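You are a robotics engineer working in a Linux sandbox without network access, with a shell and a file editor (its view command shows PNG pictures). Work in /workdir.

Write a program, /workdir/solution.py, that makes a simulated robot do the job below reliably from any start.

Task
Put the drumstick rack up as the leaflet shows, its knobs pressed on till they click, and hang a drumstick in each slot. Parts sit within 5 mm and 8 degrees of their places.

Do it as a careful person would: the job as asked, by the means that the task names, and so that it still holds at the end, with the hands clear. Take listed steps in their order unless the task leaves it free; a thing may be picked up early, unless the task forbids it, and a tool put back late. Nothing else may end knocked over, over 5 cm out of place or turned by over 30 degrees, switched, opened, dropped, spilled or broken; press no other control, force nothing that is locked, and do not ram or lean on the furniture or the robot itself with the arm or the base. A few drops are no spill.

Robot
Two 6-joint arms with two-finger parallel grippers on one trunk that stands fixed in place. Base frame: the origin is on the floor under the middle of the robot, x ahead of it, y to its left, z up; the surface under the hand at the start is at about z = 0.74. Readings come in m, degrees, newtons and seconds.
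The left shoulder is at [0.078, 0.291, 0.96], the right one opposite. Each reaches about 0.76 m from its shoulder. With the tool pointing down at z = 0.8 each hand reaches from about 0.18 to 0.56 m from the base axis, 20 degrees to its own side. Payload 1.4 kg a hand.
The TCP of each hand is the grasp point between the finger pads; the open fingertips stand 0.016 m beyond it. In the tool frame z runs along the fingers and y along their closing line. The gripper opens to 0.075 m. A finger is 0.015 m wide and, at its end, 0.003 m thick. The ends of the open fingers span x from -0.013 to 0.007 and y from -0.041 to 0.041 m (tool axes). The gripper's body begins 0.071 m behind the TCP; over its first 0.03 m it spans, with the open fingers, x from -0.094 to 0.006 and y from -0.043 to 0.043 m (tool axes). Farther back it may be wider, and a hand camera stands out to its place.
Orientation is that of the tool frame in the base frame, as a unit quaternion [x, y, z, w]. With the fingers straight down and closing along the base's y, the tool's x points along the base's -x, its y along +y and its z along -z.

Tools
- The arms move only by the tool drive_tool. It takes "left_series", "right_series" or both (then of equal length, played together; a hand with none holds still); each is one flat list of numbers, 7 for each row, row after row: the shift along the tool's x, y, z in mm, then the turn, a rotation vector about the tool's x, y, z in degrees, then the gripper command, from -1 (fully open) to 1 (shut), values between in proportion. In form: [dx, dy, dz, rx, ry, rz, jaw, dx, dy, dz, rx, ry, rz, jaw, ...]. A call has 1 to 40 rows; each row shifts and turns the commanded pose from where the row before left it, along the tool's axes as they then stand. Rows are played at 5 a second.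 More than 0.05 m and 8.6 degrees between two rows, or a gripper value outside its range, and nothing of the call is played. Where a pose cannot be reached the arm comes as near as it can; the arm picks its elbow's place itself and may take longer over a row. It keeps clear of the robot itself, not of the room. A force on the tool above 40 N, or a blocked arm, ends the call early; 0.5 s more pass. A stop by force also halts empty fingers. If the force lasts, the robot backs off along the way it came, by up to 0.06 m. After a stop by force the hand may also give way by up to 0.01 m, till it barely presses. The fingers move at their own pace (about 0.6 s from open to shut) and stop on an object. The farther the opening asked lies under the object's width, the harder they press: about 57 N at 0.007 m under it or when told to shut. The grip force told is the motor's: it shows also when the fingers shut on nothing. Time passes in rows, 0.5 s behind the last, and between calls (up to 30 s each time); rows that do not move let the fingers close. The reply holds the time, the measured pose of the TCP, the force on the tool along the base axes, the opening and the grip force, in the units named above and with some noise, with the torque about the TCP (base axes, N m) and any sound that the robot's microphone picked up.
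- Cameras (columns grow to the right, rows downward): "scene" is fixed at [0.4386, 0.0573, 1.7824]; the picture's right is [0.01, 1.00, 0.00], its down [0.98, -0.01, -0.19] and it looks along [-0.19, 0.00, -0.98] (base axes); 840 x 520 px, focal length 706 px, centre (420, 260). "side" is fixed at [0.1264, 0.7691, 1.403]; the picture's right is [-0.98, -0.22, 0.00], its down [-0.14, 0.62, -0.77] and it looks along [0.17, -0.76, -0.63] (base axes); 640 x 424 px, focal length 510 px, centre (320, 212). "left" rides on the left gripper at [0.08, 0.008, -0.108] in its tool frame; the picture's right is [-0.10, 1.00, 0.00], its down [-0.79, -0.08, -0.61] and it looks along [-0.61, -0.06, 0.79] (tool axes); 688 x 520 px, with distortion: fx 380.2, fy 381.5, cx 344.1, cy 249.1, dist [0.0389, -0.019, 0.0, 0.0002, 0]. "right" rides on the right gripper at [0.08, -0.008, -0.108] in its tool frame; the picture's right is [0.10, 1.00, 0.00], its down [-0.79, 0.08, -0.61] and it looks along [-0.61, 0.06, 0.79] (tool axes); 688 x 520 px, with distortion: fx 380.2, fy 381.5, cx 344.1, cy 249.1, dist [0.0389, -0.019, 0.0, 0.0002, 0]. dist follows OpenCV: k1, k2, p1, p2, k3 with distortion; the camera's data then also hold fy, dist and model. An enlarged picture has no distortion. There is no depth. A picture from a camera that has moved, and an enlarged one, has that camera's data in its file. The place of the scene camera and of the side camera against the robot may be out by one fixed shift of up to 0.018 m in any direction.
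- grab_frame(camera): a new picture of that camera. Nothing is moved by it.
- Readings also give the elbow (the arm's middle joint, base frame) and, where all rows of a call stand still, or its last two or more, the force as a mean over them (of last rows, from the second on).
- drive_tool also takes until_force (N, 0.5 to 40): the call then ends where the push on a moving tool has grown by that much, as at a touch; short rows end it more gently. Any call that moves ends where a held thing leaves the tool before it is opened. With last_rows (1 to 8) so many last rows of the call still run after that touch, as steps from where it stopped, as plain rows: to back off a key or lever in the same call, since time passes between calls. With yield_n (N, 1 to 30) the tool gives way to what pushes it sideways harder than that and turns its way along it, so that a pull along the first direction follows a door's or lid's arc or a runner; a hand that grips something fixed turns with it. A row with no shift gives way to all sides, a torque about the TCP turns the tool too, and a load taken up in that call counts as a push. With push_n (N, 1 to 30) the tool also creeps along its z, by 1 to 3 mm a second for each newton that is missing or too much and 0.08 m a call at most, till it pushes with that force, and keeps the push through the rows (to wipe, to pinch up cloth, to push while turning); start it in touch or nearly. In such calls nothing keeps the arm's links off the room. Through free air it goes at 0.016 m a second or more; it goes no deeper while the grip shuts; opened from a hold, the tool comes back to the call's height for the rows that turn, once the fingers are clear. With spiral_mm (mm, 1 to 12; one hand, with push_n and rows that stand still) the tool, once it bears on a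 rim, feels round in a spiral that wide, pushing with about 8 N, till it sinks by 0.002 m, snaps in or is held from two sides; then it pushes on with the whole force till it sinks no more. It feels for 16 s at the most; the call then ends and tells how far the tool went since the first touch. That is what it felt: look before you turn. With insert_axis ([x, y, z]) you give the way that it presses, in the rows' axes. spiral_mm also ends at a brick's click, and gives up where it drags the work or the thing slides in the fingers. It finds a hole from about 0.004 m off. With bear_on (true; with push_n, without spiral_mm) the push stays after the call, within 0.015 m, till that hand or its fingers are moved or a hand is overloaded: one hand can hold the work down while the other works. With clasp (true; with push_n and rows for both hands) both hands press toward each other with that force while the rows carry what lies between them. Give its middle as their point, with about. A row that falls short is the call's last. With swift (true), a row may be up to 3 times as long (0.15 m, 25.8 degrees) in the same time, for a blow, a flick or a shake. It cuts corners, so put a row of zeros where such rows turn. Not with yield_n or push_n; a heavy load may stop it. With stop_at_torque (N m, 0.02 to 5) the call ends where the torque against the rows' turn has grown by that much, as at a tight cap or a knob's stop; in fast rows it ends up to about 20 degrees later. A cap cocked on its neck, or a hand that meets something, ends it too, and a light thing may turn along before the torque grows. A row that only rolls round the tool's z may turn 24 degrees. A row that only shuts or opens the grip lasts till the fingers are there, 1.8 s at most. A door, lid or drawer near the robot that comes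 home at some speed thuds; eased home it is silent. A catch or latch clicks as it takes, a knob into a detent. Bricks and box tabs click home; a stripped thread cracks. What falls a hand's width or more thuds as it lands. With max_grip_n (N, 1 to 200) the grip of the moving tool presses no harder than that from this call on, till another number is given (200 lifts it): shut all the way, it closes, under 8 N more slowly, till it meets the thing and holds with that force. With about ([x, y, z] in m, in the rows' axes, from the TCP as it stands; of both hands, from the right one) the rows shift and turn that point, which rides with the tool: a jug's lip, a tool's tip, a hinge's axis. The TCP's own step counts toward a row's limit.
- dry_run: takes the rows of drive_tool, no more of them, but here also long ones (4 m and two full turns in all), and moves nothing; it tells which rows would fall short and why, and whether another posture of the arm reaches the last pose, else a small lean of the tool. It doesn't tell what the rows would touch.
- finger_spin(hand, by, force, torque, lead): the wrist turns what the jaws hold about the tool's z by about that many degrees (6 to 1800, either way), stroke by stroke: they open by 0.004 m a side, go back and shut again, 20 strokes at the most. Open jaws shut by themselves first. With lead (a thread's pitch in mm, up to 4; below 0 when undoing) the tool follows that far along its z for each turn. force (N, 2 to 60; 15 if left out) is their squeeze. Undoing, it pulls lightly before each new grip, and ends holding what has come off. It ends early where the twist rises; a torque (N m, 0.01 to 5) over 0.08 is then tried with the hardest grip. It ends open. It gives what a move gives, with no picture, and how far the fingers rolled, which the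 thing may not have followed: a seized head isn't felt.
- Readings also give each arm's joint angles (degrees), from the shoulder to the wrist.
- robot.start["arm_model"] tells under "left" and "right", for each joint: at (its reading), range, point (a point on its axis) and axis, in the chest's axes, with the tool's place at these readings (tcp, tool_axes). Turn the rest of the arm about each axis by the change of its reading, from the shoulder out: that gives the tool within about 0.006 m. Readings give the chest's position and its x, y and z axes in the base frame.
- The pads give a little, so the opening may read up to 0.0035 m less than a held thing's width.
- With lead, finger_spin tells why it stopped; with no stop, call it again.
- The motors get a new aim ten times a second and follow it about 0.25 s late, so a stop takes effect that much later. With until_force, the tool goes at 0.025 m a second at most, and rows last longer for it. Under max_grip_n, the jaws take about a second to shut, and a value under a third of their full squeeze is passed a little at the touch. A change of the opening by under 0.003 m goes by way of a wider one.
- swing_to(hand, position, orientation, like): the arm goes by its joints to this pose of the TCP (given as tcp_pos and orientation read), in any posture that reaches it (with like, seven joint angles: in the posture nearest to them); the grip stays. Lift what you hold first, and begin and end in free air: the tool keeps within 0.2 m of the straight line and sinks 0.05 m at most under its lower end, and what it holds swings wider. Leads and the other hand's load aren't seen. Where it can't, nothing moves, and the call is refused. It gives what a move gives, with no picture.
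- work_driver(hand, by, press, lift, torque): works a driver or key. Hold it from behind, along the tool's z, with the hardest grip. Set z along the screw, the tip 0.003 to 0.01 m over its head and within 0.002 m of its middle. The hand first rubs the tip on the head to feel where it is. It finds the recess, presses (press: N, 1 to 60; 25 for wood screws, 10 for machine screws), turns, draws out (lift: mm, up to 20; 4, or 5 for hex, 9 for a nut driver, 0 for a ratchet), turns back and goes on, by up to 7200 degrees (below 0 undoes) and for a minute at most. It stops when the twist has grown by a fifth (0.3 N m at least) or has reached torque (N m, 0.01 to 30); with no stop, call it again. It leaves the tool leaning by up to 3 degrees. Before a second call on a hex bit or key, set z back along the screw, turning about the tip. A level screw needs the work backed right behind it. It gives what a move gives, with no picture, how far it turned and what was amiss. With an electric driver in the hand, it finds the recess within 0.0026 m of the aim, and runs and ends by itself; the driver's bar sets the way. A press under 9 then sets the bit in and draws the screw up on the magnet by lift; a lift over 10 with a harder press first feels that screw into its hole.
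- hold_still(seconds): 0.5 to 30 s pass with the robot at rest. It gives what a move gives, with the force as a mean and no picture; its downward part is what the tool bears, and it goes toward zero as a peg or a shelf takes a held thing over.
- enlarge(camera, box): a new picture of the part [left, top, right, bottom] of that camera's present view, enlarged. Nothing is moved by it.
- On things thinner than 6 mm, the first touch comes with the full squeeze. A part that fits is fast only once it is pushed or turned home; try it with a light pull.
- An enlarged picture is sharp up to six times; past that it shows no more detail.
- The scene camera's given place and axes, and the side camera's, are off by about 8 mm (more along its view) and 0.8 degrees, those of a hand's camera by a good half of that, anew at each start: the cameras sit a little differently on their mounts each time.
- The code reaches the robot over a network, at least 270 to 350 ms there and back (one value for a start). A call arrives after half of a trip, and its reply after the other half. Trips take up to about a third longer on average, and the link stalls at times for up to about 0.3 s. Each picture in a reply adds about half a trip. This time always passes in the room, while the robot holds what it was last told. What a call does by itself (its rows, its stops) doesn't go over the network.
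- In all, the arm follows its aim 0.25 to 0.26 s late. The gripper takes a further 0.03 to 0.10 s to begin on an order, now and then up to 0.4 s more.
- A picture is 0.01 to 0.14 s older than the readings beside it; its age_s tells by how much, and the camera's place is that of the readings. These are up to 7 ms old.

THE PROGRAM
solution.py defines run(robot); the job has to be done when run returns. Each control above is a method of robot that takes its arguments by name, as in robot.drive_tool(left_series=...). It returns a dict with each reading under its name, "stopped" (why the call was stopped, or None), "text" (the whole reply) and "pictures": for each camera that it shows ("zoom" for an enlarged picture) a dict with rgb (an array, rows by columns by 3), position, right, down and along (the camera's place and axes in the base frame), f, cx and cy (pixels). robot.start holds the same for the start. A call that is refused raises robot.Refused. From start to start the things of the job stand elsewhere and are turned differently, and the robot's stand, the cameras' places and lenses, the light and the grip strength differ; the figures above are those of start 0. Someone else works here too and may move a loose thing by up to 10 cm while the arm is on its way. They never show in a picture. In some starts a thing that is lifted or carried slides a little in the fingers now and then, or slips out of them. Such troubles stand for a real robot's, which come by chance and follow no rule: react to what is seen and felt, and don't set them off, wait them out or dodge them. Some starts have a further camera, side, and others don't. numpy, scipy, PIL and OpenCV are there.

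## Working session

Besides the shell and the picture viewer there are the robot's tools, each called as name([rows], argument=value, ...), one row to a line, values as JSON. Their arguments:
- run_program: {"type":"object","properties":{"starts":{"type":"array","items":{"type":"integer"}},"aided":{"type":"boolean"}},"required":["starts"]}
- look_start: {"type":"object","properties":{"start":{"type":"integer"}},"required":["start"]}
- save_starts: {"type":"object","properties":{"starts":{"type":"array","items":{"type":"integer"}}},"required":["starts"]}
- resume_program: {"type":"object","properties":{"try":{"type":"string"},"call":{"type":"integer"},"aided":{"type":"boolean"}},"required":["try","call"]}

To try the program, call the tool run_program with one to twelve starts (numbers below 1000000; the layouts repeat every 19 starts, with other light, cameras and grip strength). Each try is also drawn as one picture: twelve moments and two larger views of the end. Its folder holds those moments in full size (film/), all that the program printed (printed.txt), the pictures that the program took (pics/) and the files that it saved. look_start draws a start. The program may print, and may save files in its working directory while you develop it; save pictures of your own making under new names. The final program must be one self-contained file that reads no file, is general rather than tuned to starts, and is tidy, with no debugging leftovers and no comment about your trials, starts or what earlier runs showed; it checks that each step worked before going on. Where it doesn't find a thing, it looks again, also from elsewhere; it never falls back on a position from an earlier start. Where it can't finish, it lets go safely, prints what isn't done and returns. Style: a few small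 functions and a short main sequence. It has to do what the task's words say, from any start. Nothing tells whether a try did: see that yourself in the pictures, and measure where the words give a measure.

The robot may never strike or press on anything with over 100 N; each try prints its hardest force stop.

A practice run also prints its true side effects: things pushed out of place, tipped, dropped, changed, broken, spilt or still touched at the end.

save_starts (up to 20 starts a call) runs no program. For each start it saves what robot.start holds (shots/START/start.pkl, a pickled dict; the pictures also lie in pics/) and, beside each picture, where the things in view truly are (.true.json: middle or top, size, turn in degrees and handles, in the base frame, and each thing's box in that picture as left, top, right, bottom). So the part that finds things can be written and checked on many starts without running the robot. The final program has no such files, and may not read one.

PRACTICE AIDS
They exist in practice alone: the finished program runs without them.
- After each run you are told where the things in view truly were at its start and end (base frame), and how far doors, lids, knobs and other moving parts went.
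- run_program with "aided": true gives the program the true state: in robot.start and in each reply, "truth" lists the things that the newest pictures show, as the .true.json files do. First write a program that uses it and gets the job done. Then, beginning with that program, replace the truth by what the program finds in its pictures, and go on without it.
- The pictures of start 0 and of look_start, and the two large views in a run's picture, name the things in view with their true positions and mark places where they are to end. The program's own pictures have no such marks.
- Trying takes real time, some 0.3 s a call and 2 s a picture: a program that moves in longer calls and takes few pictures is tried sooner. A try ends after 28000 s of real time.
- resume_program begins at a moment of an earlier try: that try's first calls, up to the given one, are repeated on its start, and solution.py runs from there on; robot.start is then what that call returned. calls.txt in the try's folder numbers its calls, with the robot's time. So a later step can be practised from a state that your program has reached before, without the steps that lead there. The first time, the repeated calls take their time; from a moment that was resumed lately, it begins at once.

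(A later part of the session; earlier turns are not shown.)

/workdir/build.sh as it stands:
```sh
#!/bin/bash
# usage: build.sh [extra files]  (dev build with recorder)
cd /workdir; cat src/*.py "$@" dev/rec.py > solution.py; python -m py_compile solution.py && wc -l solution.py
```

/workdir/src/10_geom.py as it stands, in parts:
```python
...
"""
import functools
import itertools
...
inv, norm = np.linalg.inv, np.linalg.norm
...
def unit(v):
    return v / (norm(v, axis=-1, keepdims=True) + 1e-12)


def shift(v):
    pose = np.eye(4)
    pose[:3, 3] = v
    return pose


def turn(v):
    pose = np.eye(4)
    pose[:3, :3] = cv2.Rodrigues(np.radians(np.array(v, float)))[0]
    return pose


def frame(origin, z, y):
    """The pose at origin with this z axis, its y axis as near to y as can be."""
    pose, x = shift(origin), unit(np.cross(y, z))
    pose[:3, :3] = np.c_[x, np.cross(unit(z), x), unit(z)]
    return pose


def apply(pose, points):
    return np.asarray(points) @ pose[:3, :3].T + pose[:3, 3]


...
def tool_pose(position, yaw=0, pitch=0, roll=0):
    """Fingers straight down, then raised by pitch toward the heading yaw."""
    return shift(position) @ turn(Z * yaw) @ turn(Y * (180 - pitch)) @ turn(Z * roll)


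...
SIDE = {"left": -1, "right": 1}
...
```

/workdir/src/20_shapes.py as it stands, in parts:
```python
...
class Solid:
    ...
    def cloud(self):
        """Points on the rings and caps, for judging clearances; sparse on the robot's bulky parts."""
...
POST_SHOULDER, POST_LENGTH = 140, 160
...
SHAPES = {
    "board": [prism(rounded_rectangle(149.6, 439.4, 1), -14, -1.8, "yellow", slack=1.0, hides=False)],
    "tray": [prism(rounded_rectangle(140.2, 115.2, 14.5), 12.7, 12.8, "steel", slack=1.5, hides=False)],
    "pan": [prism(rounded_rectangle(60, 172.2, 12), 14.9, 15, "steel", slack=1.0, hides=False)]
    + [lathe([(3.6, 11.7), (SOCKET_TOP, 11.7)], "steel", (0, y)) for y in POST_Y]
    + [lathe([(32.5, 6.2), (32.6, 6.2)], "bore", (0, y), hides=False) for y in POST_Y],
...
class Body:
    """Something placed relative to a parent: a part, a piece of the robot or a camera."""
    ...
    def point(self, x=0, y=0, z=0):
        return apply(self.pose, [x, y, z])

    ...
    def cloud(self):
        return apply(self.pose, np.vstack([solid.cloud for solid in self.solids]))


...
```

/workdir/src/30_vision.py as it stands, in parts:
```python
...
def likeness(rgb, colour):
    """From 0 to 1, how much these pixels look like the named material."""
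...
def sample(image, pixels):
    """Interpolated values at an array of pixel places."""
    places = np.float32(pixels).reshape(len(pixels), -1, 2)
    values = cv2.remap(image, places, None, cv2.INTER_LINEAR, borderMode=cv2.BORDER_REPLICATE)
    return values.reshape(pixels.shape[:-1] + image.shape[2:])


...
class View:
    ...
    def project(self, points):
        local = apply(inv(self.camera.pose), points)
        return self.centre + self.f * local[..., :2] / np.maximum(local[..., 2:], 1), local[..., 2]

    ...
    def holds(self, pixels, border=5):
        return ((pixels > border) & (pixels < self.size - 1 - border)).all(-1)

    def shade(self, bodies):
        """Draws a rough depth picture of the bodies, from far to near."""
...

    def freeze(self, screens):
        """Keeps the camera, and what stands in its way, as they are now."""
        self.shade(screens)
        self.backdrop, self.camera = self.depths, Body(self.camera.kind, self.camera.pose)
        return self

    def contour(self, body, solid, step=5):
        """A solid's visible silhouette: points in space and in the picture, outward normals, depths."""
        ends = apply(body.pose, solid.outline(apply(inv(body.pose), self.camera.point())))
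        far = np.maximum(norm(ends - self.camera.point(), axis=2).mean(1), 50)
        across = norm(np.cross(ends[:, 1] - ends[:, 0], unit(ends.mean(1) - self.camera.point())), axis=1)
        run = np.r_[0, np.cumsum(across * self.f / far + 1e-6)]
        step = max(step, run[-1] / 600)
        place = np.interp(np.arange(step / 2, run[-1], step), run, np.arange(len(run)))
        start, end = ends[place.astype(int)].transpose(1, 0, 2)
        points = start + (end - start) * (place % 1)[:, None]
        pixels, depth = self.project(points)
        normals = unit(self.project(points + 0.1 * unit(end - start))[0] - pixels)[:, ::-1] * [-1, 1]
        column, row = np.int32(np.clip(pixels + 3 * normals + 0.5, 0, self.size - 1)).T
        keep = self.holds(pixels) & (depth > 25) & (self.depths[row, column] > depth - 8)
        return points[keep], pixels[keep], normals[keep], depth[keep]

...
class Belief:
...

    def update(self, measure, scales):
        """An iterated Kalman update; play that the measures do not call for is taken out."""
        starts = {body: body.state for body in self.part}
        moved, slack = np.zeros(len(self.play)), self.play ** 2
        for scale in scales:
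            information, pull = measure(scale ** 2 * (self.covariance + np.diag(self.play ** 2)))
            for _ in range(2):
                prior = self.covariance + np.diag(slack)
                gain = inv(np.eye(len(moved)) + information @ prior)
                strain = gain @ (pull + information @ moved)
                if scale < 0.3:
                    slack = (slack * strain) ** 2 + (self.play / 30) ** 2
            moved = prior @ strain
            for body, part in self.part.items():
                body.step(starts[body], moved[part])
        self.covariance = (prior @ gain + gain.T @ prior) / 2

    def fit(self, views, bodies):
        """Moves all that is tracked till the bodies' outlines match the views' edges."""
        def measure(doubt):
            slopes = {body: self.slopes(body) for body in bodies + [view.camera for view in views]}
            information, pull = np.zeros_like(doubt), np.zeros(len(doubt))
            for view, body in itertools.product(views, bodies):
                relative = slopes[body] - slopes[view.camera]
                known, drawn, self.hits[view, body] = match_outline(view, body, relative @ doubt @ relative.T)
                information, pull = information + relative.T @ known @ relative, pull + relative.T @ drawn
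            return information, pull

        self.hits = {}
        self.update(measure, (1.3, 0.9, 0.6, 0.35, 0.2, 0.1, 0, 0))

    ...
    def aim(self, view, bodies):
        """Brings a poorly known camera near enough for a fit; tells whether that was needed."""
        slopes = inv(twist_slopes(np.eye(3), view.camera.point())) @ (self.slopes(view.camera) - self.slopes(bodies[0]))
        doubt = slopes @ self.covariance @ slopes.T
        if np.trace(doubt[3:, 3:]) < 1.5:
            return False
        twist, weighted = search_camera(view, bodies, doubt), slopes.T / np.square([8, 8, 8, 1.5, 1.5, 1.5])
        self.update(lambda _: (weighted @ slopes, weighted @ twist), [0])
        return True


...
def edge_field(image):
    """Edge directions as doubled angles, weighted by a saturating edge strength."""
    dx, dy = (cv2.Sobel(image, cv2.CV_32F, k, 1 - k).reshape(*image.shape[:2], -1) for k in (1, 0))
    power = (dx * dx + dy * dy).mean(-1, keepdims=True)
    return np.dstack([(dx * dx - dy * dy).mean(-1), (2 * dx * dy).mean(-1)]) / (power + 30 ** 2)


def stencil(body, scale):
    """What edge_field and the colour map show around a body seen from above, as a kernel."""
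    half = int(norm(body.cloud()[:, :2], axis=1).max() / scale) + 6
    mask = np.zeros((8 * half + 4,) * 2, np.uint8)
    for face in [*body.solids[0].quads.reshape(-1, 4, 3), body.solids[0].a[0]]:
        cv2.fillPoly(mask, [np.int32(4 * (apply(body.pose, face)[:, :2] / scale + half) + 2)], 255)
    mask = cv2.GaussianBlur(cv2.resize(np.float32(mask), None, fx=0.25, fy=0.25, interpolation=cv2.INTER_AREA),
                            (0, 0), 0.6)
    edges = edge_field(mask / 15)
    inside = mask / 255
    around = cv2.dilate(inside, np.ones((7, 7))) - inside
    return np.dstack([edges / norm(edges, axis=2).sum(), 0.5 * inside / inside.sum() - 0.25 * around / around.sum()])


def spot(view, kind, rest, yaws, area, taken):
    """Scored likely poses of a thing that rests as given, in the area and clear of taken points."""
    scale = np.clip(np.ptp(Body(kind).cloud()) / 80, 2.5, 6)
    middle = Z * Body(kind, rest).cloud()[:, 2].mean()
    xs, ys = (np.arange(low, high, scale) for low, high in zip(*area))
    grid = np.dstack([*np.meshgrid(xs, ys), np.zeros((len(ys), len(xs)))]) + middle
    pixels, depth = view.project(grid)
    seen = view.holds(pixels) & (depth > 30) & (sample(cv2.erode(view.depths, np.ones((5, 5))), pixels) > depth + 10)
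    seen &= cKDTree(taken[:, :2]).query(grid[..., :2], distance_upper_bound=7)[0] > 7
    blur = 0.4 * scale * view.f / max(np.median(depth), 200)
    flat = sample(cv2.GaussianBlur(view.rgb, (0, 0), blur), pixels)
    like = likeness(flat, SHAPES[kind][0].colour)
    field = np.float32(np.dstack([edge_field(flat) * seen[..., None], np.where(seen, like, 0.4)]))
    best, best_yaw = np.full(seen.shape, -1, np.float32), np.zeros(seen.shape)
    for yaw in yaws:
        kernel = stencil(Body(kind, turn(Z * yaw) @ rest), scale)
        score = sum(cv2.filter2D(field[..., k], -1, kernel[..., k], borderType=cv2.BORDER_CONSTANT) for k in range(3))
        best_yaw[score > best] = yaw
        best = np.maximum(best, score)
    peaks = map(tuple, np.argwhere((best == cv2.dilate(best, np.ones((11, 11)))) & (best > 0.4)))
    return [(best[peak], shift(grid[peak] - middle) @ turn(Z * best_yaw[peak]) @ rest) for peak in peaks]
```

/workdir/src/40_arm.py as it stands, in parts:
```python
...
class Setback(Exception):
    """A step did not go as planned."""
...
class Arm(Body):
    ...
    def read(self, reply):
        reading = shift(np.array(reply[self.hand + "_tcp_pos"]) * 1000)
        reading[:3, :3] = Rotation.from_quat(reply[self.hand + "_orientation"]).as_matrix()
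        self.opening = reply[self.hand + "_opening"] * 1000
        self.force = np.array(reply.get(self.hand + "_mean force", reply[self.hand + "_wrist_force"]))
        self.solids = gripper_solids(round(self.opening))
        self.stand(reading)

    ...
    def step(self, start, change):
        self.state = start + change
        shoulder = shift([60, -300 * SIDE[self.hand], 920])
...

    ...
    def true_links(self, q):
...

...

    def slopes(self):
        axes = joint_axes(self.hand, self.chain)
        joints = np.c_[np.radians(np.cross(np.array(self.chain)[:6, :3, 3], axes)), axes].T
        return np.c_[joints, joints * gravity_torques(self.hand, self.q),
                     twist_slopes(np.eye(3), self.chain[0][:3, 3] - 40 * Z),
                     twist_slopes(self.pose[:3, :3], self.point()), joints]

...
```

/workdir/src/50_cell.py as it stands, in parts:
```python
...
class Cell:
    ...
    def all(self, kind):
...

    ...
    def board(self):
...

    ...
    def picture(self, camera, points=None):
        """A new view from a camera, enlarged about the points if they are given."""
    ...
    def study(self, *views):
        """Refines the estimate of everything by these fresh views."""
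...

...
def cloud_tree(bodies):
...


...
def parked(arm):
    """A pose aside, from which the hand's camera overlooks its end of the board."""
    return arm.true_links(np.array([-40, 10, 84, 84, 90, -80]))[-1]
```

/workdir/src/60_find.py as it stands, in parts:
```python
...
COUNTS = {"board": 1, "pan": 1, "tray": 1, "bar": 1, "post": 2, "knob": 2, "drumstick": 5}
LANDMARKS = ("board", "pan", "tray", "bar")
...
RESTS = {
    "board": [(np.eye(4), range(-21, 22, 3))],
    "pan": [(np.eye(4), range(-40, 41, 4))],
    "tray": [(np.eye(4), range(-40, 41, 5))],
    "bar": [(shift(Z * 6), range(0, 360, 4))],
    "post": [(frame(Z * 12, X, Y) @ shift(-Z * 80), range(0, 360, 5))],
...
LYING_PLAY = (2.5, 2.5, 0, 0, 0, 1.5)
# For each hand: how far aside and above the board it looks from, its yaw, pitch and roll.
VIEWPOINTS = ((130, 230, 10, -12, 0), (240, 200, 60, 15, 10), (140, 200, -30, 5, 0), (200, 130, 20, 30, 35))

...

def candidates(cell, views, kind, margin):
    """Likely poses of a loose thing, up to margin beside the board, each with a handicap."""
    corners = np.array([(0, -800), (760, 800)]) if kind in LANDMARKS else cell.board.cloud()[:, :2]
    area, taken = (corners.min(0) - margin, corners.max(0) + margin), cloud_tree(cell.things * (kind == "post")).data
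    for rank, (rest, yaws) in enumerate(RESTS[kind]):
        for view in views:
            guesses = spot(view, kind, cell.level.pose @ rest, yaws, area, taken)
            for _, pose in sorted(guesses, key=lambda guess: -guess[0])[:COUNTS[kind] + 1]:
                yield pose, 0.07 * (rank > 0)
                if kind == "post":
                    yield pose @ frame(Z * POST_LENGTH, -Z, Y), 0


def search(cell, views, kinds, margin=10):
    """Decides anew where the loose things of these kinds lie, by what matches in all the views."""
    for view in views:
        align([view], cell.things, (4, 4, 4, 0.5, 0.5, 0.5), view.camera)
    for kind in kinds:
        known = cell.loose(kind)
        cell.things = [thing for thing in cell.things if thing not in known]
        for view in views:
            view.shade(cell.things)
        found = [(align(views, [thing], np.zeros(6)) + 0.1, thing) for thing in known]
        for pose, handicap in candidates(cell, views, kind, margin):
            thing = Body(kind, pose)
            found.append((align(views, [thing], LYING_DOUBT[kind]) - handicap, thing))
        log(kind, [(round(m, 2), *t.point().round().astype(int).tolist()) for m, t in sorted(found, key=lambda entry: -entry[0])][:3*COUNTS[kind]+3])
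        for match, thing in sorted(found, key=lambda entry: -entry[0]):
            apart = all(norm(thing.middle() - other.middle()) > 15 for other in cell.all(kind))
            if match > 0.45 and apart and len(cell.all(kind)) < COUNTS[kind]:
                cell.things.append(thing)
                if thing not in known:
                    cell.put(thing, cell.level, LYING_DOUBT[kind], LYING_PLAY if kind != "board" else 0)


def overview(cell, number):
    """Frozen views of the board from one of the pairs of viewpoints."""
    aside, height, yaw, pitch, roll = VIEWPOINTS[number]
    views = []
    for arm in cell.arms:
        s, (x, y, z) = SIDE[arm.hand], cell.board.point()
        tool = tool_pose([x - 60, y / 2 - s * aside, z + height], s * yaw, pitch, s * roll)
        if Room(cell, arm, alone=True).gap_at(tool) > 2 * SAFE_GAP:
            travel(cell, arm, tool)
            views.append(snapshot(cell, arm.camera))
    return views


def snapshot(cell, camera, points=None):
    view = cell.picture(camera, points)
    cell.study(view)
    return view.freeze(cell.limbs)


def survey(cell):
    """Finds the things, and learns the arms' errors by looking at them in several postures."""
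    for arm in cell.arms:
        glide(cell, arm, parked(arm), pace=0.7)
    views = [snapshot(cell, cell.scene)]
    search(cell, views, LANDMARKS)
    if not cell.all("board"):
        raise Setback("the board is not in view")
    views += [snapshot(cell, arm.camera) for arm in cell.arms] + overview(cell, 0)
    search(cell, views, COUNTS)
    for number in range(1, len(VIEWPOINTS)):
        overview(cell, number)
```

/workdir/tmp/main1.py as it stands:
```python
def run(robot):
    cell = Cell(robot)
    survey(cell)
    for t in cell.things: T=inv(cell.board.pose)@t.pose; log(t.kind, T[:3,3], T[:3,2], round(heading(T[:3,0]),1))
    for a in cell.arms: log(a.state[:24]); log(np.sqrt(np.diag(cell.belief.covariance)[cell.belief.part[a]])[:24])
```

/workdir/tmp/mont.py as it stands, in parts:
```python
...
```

View /workdir/tmp/off/v003.jpg

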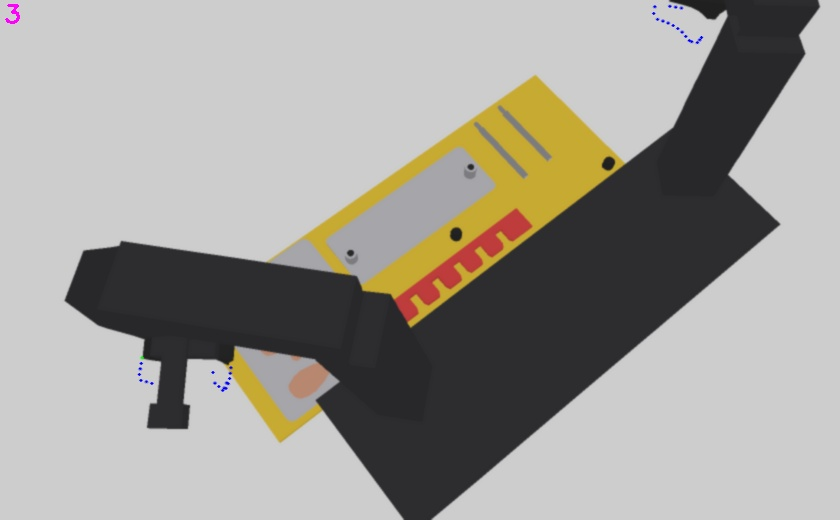

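```bash
cd /workdir; python - <<'E'
s=open('src/30_vision.py').read()
a=s.index('    def freeze(');b=s.index('    def contour(')
s=s[:a]+'''    def frozen(self, screens):
        """A copy that keeps the camera, and what stands in its way, as they are now."""
        view = copy.copy(self)
        view.shade(screens)
        view.backdrop, view.camera = cv2.erode(view.depths, np.ones((7, 7))), Body("camera", self.camera.pose)
        return view

'''+s[b:]
open('src/30_vision.py','w').write(s)
s=open('src/10_geom.py').read().replace("import functools","import copy\nimport functools");open('src/10_geom.py','w').write(s)
s=open('src/60_find.py').read()
a=s.index('    views = [snapshot(cell, cell.scene)]')
s=s[:a]+'''    view = cell.picture(cell.scene)
    search(cell, [view.frozen(cell.limbs)], LANDMARKS)
    if not cell.things:
        raise Setback("the work place is not in view")
    cell.study(view)
    views = [view.frozen(cell.limbs)] + [snapshot(cell, arm.camera) for arm in cell.arms]
    search(cell, views, LANDMARKS)
    search(cell, views + overview(cell, 0), COUNTS)
    for number in range(1, len(VIEWPOINTS)):
        overview(cell, number)


'''
s=s.replace("view.freeze(","view.frozen(").replace("if match > 0.45 and apart","if match > (0.6 if kind in LANDMARKS else 0.45) and apart")
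open('src/60_find.py','w').write(s)
E
./build.sh tmp/main1.py; time python dev/mock.py 8; cut -c1-200 tmp/off/log8.txt
```

```text
1017 solution.py
8 calls 17 sim s 49 [('bar', -145, 0, 8), ('post', -80, -230, 16), ('post', -80, -295, 16), ('knob', -160, -387, 0), ('knob', -88, -41, 0), ('drum', -144, 275, 17), ('drum', -92, 345, 17), ('drum', -46, 275, 17), ('drum', -11, 345, 17), ('drum', 46, 275, 17)]
[3 11s] board [(0.7, 339, 57, 754), (0.54, 339, -48, 754)]
[3 11s] pan [(0.9, 387, 42, 754), (0.28, 541, 54, 754)]
[3 11s] tray [(0.42, 342, -489, 754), (0.13, 344, -18, 754)]
[3 11s] bar [(0.92, 240, 42, 762), (0.68, 240, -11, 762)]
[3 11s]   study ['scene'] boar:0.86 pan:0.88 bar:0.92 L[0.0, 0.0, 0.0] R[0.0, 0.0, 0.0] 0.1s
[4 11s]   study ['left'] boar:0.82 pan:0.89 bar:0.91 L[26.6, -23.7, 1.0] R[0.0, 0.0, 0.0] 0.3s
[5 11s]   study ['right'] boar:0.95 pan:0.75 bar:0.88 L[1.6, 4.8, -4.5] R[14.9, -35.0, 11.4] 0.2s
[5 11s] board [(1.0, 334, 71, 752), (0.9, 334, 71, 752), (0.9, 334, 71, 752), (0.89, 334, 71, 752), (0.47, 334, 167, 752), (0.46, 334, 171, 752)]
[5 11s] pan [(1.01, 384, 51, 752), (0.91, 384, 51, 752), (0.91, 384, 51, 752), (0.5, 383, 13, 752), (0.47, 126, -286, 752), (0.24, 250, 305, 752)]
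[5 11s] tray [(0.91, 334, 361, 752), (0.36, 334, 398, 752), (0.26, 614, -309, 752), (0.21, 323, -500, 752), (0.12, 340, -475, 752), (0.11, 341, -7, 752)]
[5 11s] bar [(1.03, 239, 51, 759), (0.93, 239, 51, 759), (0.93, 239, 51, 759), (0.93, 239, 51, 759), (0.68, 239, -2, 760), (0.67, 239, -2, 760)]
[7 20s]   study ['left'] boar:0.74 pan:0.18 tray:0.94 bar:0.97 L[11.7, 2.1, 0.6] R[-3.7, 0.9, 1.3] 0.1s
[7 20s] board [(0.92, 333, 72, 753), (0.88, 332, 71, 753), (0.88, 332, 71, 753), (0.88, 332, 71, 753), (0.55, 332, 182, 753), (0.53, 332, 114, 753)]
[7 20s] pan [(0.92, 381, 51, 753), (0.92, 381, 51, 753), (0.92, 381, 51, 753), (0.44, 122, -285, 753), (0.43, 380, -9, 753), (0.43, 380, -9, 753)]
[7 20s] tray [(1.03, 334, 361, 753), (0.93, 333, 361, 753), (0.5, 461, 108, 753), (0.4, 333, 398, 753), (0.32, 320, 109, 753), (0.29, 611, -307, 753)]
[7 20s] bar [(1.05, 235, 52, 761), (0.95, 236, 52, 761), (0.95, 236, 52, 761), (0.95, 236, 52, 761), (0.95, 236, 52, 761), (0.76, 236, 105, 761)]
[7 20s] post [(0.96, 299, -178, 769), (0.96, 299, -178, 769), (0.94, 299, -243, 769), (0.94, 299, -243, 769), (0.84, 458, -243, 772), (0.78, 458, -246, 769), (0.78, 458, -179, 771), (0.78, 458, -179, 
[7 20s] knob [(0.92, 292, 11, 753), (0.92, 292, 11, 753), (0.92, 292, 11, 753), (0.92, 292, 11, 753), (0.88, 220, -335, 752), (0.88, 220, -335, 752), (0.85, 292, 12, 771), (0.85, 292, 11, 771), (0.85,
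[7 20s] drumstick [(0.92, 290, 396, 770), (0.91, 290, 396, 770), (0.88, 336, 326, 771), (0.88, 336, 326, 771), (0.88, 238, 327, 770), (0.85, 428, 326, 772), (0.85, 428, 326, 772), (0.84, 372, 396, 771
[9 25s]   study ['left'] boar:0.85 pan:0.92 tray:0.96 bar:0.96 post:0.79 post:0.40 knob:0.67 knob:0.70 drum:0.79 drum:0.75 drum:0.91 drum:0.91 L[4.9, -1.2, 0.7] R[-3.9, 0.3, 0.6] 0.3s
[11 32s]   study ['right'] boar:0.82 pan:0.87 tray:0.93 bar:0.95 post:0.88 post:0.91 knob:0.70 drum:0.17 drum:0.47 L[1.0, 1.1, 1.0] R[-7.4, -7.1, -1.8] 0.2s
[13 37s]   study ['left'] boar:0.73 pan:0.93 tray:0.98 bar:0.85 drum:0.90 drum:0.78 drum:0.86 drum:0.88 drum:0.91 L[1.5, -0.0, -0.1] R[0.1, -0.1, 0.4] 0.2s
[15 42s]   study ['right'] boar:0.96 pan:0.93 bar:0.87 post:0.91 post:0.91 knob:0.85 knob:0.84 L[-0.0, -0.3, -0.4] R[-0.8, 0.1, 0.8] 0.2s
[17 47s]   study ['right'] boar:0.96 pan:0.92 post:0.89 post:0.92 knob:0.50 L[0.1, 0.0, 1.9] R[1.5, 1.1, 1.6] 0.2s
[17 47s] board [0. 0. 0.] [ 0. -0.  1.] -0.0
[17 47s] pan [ 49.77 -19.95   0.14] [ 0. -0.  1.] -0.0
[17 47s] tray [ -0.11 289.55  -0.05] [ 0. -0.  1.] 0.0
[17 47s] bar [-94.93 -20.     8.13] [ 0. -0.  1.] 0.1
[17 47s] post [ -30.12 -249.69   16.29] [ 1.  0. -0.] 109.5
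[17 47s] post [ -30.   -314.49   16.17] [1. 0. 0.] 98.0
[17 47s] knob [-37.97 -61.16   0.02] [0.   0.01 1.  ] -0.5
[17 47s] knob [-109.83 -406.5     0.03] [-0. -0.  1.] 0.3
[17 47s] drumstick [-42.46 324.46  17.52] [ 0.07  1.   -0.07] -77.4
[17 47s] drumstick [  3.89 254.83  17.38] [ 0.04 -1.   -0.07] 74.4
[17 47s] drumstick [-94.27 254.7   17.63] [ 0.05 -1.   -0.07] 83.6
[17 47s] drumstick [ 95.82 254.87  17.36] [-0.04 -1.   -0.07] 46.8
[17 47s] drumstick [ 38.84 324.44  18.09] [-0.09  0.99 -0.06] -63.2
[17 47s] [-0.51 -0.37 -0.22 -0.81 -5.76 -0.48  0.    0.07  0.07  0.49  0.63  0.   19.79 -8.35 -0.07  0.11 -0.29  0.07 -0.38 -0.31  0.02  0.26 -0.27  0.07]
[17 47s] [0.43 0.39 0.68 0.72 0.2  0.45 0.   0.04 0.1  0.38 0.58 0.   2.25 1.96 3.26 0.2  0.32 0.28 0.49 0.51 0.59 0.15 0.17 0.29]
[17 47s] [ -0.17  -0.67  -0.72  -3.29   3.11  -2.37   0.    -0.05   0.02   0.4    0.99   0.    -0.77 -12.31  -0.31  -0.01  -0.34  -0.02   0.58  -0.19   0.06   0.44   0.2    0.01]
[17 47s] [0.42 0.38 0.62 0.49 0.21 0.41 0.   0.05 0.1  0.28 0.57 0.   2.66 2.   3.18 0.2  0.28 0.28 0.47 0.5  0.58 0.15 0.17 0.29]
[17 47s] real 38 s {'drive_tool': [8, 0.1], 'grab_frame': [9, 0.9]} cpu 37
real	0m39.013s
user	0m36.702s
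sys	0m0.263s
```

```bash
cd /workdir; python tmp/mont.py tmp/a.png 3 520 tmp/off/v00[4579].jpg tmp/off/v01[17].jpg
```

```text
(no output)
```

View /workdir/tmp/a.png

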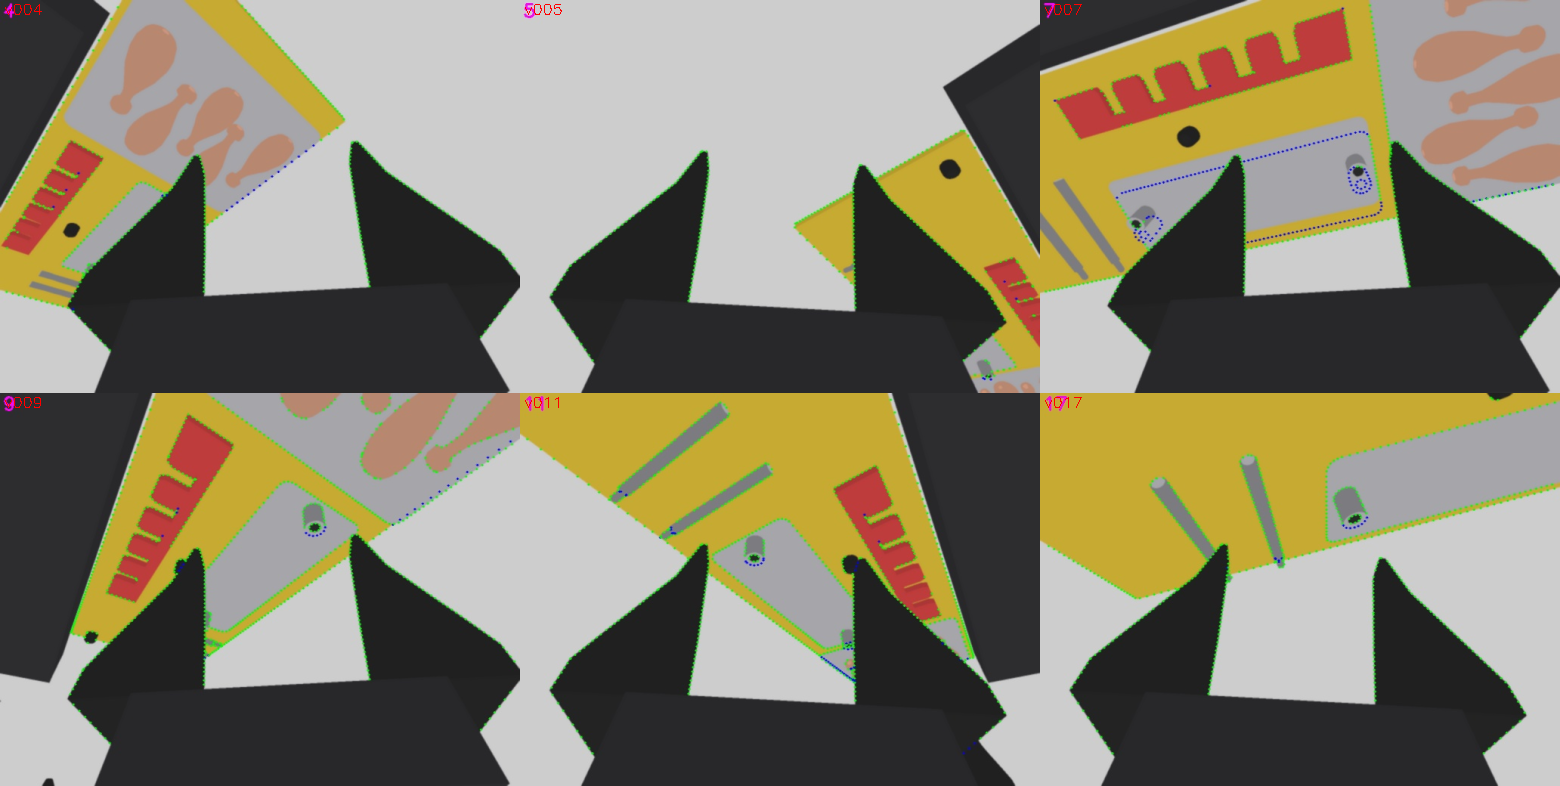

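```bash
cd /workdir; python - <<'E'
s=open('src/30_vision.py').read()
a=s.index('    def update(');b=s.index('    def fit(')
s=s[:a]+'''    def update(self, measure, rounds):
        """An iterated Kalman update; each round says how much of the doubt and the play to search.

        Play that the measures do not call for is taken out again.
        """
        starts = {body: body.state for body in self.part}
        moved, slack, strain = np.zeros((3, len(self.play)))
        for doubt, play in rounds:
            information, pull = measure(doubt ** 2 * self.covariance + np.diag(play * self.play) ** 2)
            for _ in range(2):
                slack = (slack * strain) ** 2 * (doubt < 0.4) + ((play + 0.03) * self.play) ** 2
                prior = self.covariance + np.diag(slack)
                gain = inv(np.eye(len(moved)) + information @ prior)
                strain = gain @ (pull + information @ moved)
            moved = prior @ strain
            for body, part in self.part.items():
                body.step(starts[body], moved[part])
        self.covariance = (prior @ gain + gain.T @ prior) / 2

'''+s[b:]
s=s.replace("(1.3, 0.9, 0.6, 0.35, 0.2, 0.1, 0, 0))","((1.3, 0), (0.8, 0), (0.5, 0), (0.3, 1), (0.15, 0.7), (0.07, 0.35), (0, 0), (0, 0)))").replace("weighted @ twist), [0])","weighted @ twist), [(0, 0)])").replace("< 1.5:\n            return False","< 0.8:\n            return False")
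s=s.replace('''        if np.trace''','''        if np.trace''')
open('src/30_vision.py','w').write(s)
s=open('src/40_arm.py').read()
s=s.replace('''    def slopes(self):''','''    def looking(self, target, distance, yaw, pitch, roll=0):
        """The tool's pose with the target in the part of the picture that the fingers leave free."""
        return tool_pose(target, yaw, pitch, roll) @ shift(distance * unit(0.4 * X - Z) - self.camera.state[:3, 3])

    def slopes(self):''')
open('src/40_arm.py','w').write(s)
s=open('src/50_cell.py').read()
s=s.replace("arm.true_links(np.array([-40, 10, 84, 84, 90, -80]))[-1]","tool_pose([280, -430 * SIDE[arm.hand], 1030], 35 * SIDE[arm.hand], 18)")
open('src/50_cell.py','w').write(s)
s=open('src/60_find.py').read()
s=s.replace('''# For each hand: how far aside and above the board it looks from, its yaw, pitch and roll.
VIEWPOINTS = ((130, 230, 10, -12, 0), (240, 200, 60, 15, 10), (140, 200, -30, 5, 0), (200, 130, 20, 30, 35))''','''# Where a hand looks, to its side of the board's middle; from how far; its yaw, pitch and roll.
VIEWPOINTS = ((200, 430, 5, 12, 0), (60, 330, 45, 35, 10), (220, 300, -35, 3, 0), (100, 270, 10, 25, 45))''').replace('''    aside, height, yaw, pitch, roll = VIEWPOINTS[number]''','''    aside, distance, yaw, pitch, roll = VIEWPOINTS[number]''').replace('''        s, (x, y, z) = SIDE[arm.hand], cell.board.point()
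        tool = tool_pose([x - 60, y / 2 - s * aside, z + height], s * yaw, pitch, s * roll)
''','''        s = SIDE[arm.hand]
        tool = arm.looking(cell.board.point(20, -s * aside), distance, s * yaw, pitch, s * roll)
''')
a=s.index('def candidates');b=s.index('def search(')
s=s[:a]+'''def candidates(cell, views, kind, margin):
    """Likely poses of a loose thing, up to margin beside the board, each with a handicap."""
    corners = np.array([(0, -800), (760, 800)]) if kind == "board" or not cell.all("board") else cell.board.cloud()[:, :2]
    area, taken = (corners.min(0) - margin, corners.max(0) + margin), cloud_tree(cell.things * (kind == "post")).data
    for rank, (rest, yaws) in enumerate(RESTS[kind]):
        for pose in spot(views, kind, cell.level.pose @ rest, yaws, area, taken)[:COUNTS[kind] + 3]:
            yield pose, 0.07 * (rank > 0)
            if kind == "post":
                yield pose @ frame(Z * POST_LENGTH, -Z, Y), 0


'''+s[b:]
open('src/60_find.py','w').write(s)
s=open('src/30_vision.py').read()
a=s.index('def spot(')
s=s[:a]+'''def plan_view(view, grid, colour):
    """Edges and the material's likeness on a level grid of points, and where these are in view."""
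    pixels, depth = view.project(grid)
    seen = view.holds(pixels) & (depth > 30) & (sample(cv2.erode(view.depths, np.ones((5, 5))), pixels) > depth + 10)
    blur = 0.4 * norm(grid[0, 1] - grid[0, 0]) * view.f / max(np.median(depth), 200)
    flat = sample(cv2.GaussianBlur(view.rgb, (0, 0), blur), pixels)
    return np.dstack([edge_field(flat), likeness(flat, colour) - 0.4, seen]) * seen[..., None]


def spot(views, kind, rest, yaws, area, taken):
    """Likely poses, best first, of a thing that rests as given, in the area and off taken points."""
    scale, middle = np.clip(np.ptp(Body(kind).cloud()) / 80, 2.5, 6), Z * Body(kind, rest).middle()
    xs, ys = (np.arange(low, high, scale) for low, high in zip(*area))
    grid = np.dstack([*np.meshgrid(xs, ys), np.zeros((len(ys), len(xs)))]) + middle
    free = cKDTree(taken[:, :2]).query(grid[..., :2], distance_upper_bound=7)[0] > 7
    total = sum(plan_view(view, grid, SHAPES[kind][0].colour) for view in views)
    field = np.float32(total[..., :3] / (total[..., 3:] + 0.2) * free[..., None])
    best, best_yaw = np.full(free.shape, -1, np.float32), np.zeros(free.shape)
    for yaw in yaws:
        kernel = stencil(Body(kind, turn(Z * yaw) @ rest), scale)
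        score = sum(cv2.filter2D(field[..., k], -1, kernel[..., k], borderType=cv2.BORDER_CONSTANT) for k in range(3))
        best_yaw[score > best] = yaw
        best = np.maximum(best, score)
    peaks = map(tuple, np.argwhere((best == cv2.dilate(best, np.ones((15, 15)))) & (best > 0.25)))
    return [shift(grid[peak] - middle) @ turn(Z * best_yaw[peak]) @ rest
            for peak in sorted(peaks, key=lambda peak: -best[peak])]


'''
s=s.replace('''    for face in [*body.solids[0].quads.reshape(-1, 4, 3), body.solids[0].a[0]]:
        cv2.fillPoly(mask, [np.int32(4 * (apply(body.pose, face)[:, :2] / scale + half) + 2)], 255)
''','''    for faces in (body.solids[0].quads.reshape(-1, 4, 3), body.solids[0].a[:1]):
        for face in np.int32(4 * (apply(body.pose, faces)[..., :2] / scale + half) + 2):
            cv2.fillPoly(mask, [face], 255)
''')
open('src/30_vision.py','w').write(s)
E
./build.sh tmp/main1.py; time python -m cProfile -s cumtime dev/mock.py 16 | head -40 | cut -c1-150 | grep -v "^$" | head -32; grep -v '\] \[' tmp/off/log16.txt | cut -c1-170 | head -26
```

```text
1027 solution.py
16 calls 21 sim s 56 [('bar', -145, 0, 8), ('post', -80, -230, 16), ('post', -80, -295, 16), ('knob', -31, -399, 0), ('knob', -155, -313, 0), ('drum',
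         7044133 function calls (6936374 primitive calls) in 21.186 seconds
   Ordered by: cumulative time
   ncalls  tottime  percall  cumtime  percall filename:lineno(function)
    380/1    0.009    0.000   21.187   21.187 {built-in method builtins.exec}
        1    0.000    0.000   21.187   21.187 mock.py:1(<module>)
        1    0.001    0.001   19.456   19.456 solution.py:1023(run)
        1    0.000    0.000   19.443   19.443 solution.py:969(run)
        1    0.000    0.000   19.278   19.278 solution.py:953(survey)
        3    0.003    0.001   12.787    4.262 solution.py:912(search)
      112    0.186    0.002    8.680    0.077 solution.py:449(update)
      109    0.001    0.000    8.673    0.080 solution.py:468(fit)
      872    0.105    0.000    7.704    0.009 solution.py:470(measure)
     3688    0.390    0.000    7.198    0.002 solution.py:398(match_outline)
       92    0.001    0.000    6.616    0.072 solution.py:901(candidates)
       17    0.158    0.009    6.609    0.389 solution.py:550(spot)
     5952    0.109    0.000    6.326    0.001 {built-in method builtins.sum}
       98    0.001    0.000    6.189    0.063 solution.py:893(align)
        4    0.000    0.000    4.984    1.246 solution.py:934(overview)
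     2264    0.009    0.000    4.946    0.002 solution.py:561(<genexpr>)
     1698    4.937    0.003    4.937    0.003 {filter2D}
       10    0.000    0.000    4.732    0.473 solution.py:947(snapshot)
     5994    0.650    0.000    3.985    0.001 solution.py:362(contour)
       56    0.004    0.000    3.926    0.070 __init__.py:1(<module>)
       11    0.001    0.000    3.658    0.333 solution.py:1012(_st)
       11    0.002    0.000    3.415    0.310 solution.py:716(study)
     5102    0.761    0.000    2.226    0.000 solution.py:378(nearest_edges)
       21    0.001    0.000    1.651    0.079 solution.py:988(call)
       14    0.107    0.008    1.479    0.106 mock.py:27(shot)
        1    0.000    0.000    1.391    1.391 <string>:1(<module>)
    470/3    0.004    0.000    1.322    0.441 <frozen importlib._bootstrap>:1349(_find_and_load)
    469/3    0.006    0.000    1.321    0.440 <frozen importlib._bootstrap>:1304(_find_and_load_unlocked)
[3 10s] board [(0.62, 374, 152, 754), (0.48, 372, -122, 754), (0.38, 372, -47, 754)]
[3 10s] pan [(0.76, 424, 125, 754), (0.34, 456, 487, 754), (0.32, 455, 372, 754), (0.25, 409, 376, 754)]
[3 10s] tray [(0.97, 375, 430, 754), (0.59, 261, 431, 754), (0.01, 375, -165, 754), (0.0, 375, 199, 754)]
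[3 10s] bar [(0.97, 280, 124, 752), (0.72, 281, 176, 756), (0.7, 280, 71, 756), (0.56, 281, 229, 758)]
[3 10s]   study ['scene'] boar:0.98 pan:0.91 tray:0.97 bar:0.98 L[0.0, 0.0, 0.0] R[0.0, 0.0, 0.0] 0.1s
[4 10s]   study ['left'] boar:0.83 pan:0.92 tray:0.97 bar:0.97 L[-11.6, 12.6, -3.5] R[0.0, 0.0, 0.0] 0.4s
[5 10s]   study ['right'] boar:0.85 pan:0.87 tray:0.77 bar:0.92 L[0.3, -0.5, 2.8] R[-4.1, 4.3, -9.5] 0.4s
[5 10s] board [(1.02, 373, 141, 753), (0.92, 373, 141, 753), (0.64, 372, -122, 753), (0.58, 372, -85, 753)]
[5 10s] pan [(1.02, 423, 121, 753), (0.92, 423, 121, 753), (0.42, 297, 488, 752), (0.36, 455, 488, 753), (0.23, 443, 374, 753)]
[5 10s] tray [(1.07, 375, 431, 753), (0.97, 375, 431, 753), (0.65, 316, 431, 753), (0.61, 433, 430, 753), (0.5, 487, 430, 753)]
[5 10s] bar [(1.05, 278, 121, 760), (0.96, 278, 121, 760), (0.72, 278, 69, 760), (0.71, 278, 174, 761), (0.56, 278, 16, 760)]
[7 17s]   study ['left'] boar:0.76 pan:0.94 tray:0.97 bar:0.95 L[1.1, 1.6, 0.4] R[-1.0, -0.1, 0.6] 0.3s
[9 24s]   study ['right'] boar:0.78 pan:0.94 tray:0.91 bar:0.96 L[-1.0, -0.6, 0.2] R[5.7, -3.1, 0.8] 0.4s
[9 24s] board [(0.98, 372, 141, 753), (0.88, 372, 141, 753), (0.62, 371, -128, 753), (0.57, 371, -85, 753)]
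[9 24s] pan [(1.03, 422, 120, 753), (0.94, 422, 120, 753), (0.39, 295, 488, 753), (0.34, 453, 487, 753), (0.22, 441, 374, 753)]
[9 24s] tray [(1.08, 374, 430, 753), (0.98, 373, 430, 753), (0.7, 316, 430, 753), (0.33, 343, 63, 753), (0.23, 344, 190, 753)]
[9 24s] bar [(1.05, 277, 121, 761), (0.96, 277, 121, 761), (0.76, 277, 174, 761), (0.75, 277, 68, 761), (0.61, 277, 15, 761)]
[9 24s] post [(0.96, 341, -109, 769), (0.95, 340, -174, 769), (0.82, 498, -110, 769), (0.8, 498, -175, 769), (0.28, 407, 508, 770), (0.27, 388, 349, 766), (0.26, 344, 523
[9 24s] knob [(0.94, 389, -278, 753), (0.91, 266, -191, 753), (0.87, 389, -278, 770), (0.84, 266, -192, 769), (0.7, 381, -283, 763), (0.58, 275, -192, 763), (0.0, 280, 39
[9 24s] drumstick [(0.95, 469, 395, 771), (0.94, 279, 396, 770), (0.94, 377, 395, 771), (0.93, 331, 465, 771), (0.92, 413, 465, 771), (0.42, 374, 559, 776), (0.41, 320, 3
[11 29s]   study ['left'] boar:0.88 pan:0.94 tray:0.95 bar:0.97 post:0.91 post:0.90 knob:0.70 knob:0.77 drum:0.57 drum:0.54 drum:0.84 drum:0.82 L[-1.8, -0.4, -0.5] R[0.4,
[13 34s]   study ['right'] boar:0.78 pan:0.93 tray:0.94 bar:0.97 post:0.83 drum:0.40 drum:0.83 drum:0.81 drum:0.70 drum:0.71 L[0.1, 0.3, -0.8] R[-0.8, -0.9, -0.7] 0.3s
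[15 40s]   study ['left'] boar:0.63 pan:0.87 tray:0.97 drum:0.95 drum:0.94 drum:0.96 drum:0.93 drum:0.92 L[-0.0, 0.5, -0.2] R[0.0, 0.0, -0.1] 0.3s
[17 46s]   study ['right'] boar:0.95 pan:0.89 post:0.90 post:0.93 knob:0.84 knob:0.86 L[-0.0, 0.2, 0.0] R[0.4, 0.5, 0.3] 0.3s
[19 51s]   study ['left'] boar:0.70 pan:0.94 tray:0.96 bar:0.93 drum:0.62 drum:0.40 drum:0.81 drum:0.90 drum:0.71 L[-0.1, 0.3, -0.0] R[-0.0, -0.0, -0.2] 0.3s
[21 55s]   study ['right'] boar:0.94 pan:0.95 bar:0.96 post:0.93 post:0.91 knob:0.82 L[-0.0, 0.0, 0.0] R[0.2, -0.2, 0.2] 0.5s
real	0m21.504s
user	0m19.905s
sys	0m0.321s
```

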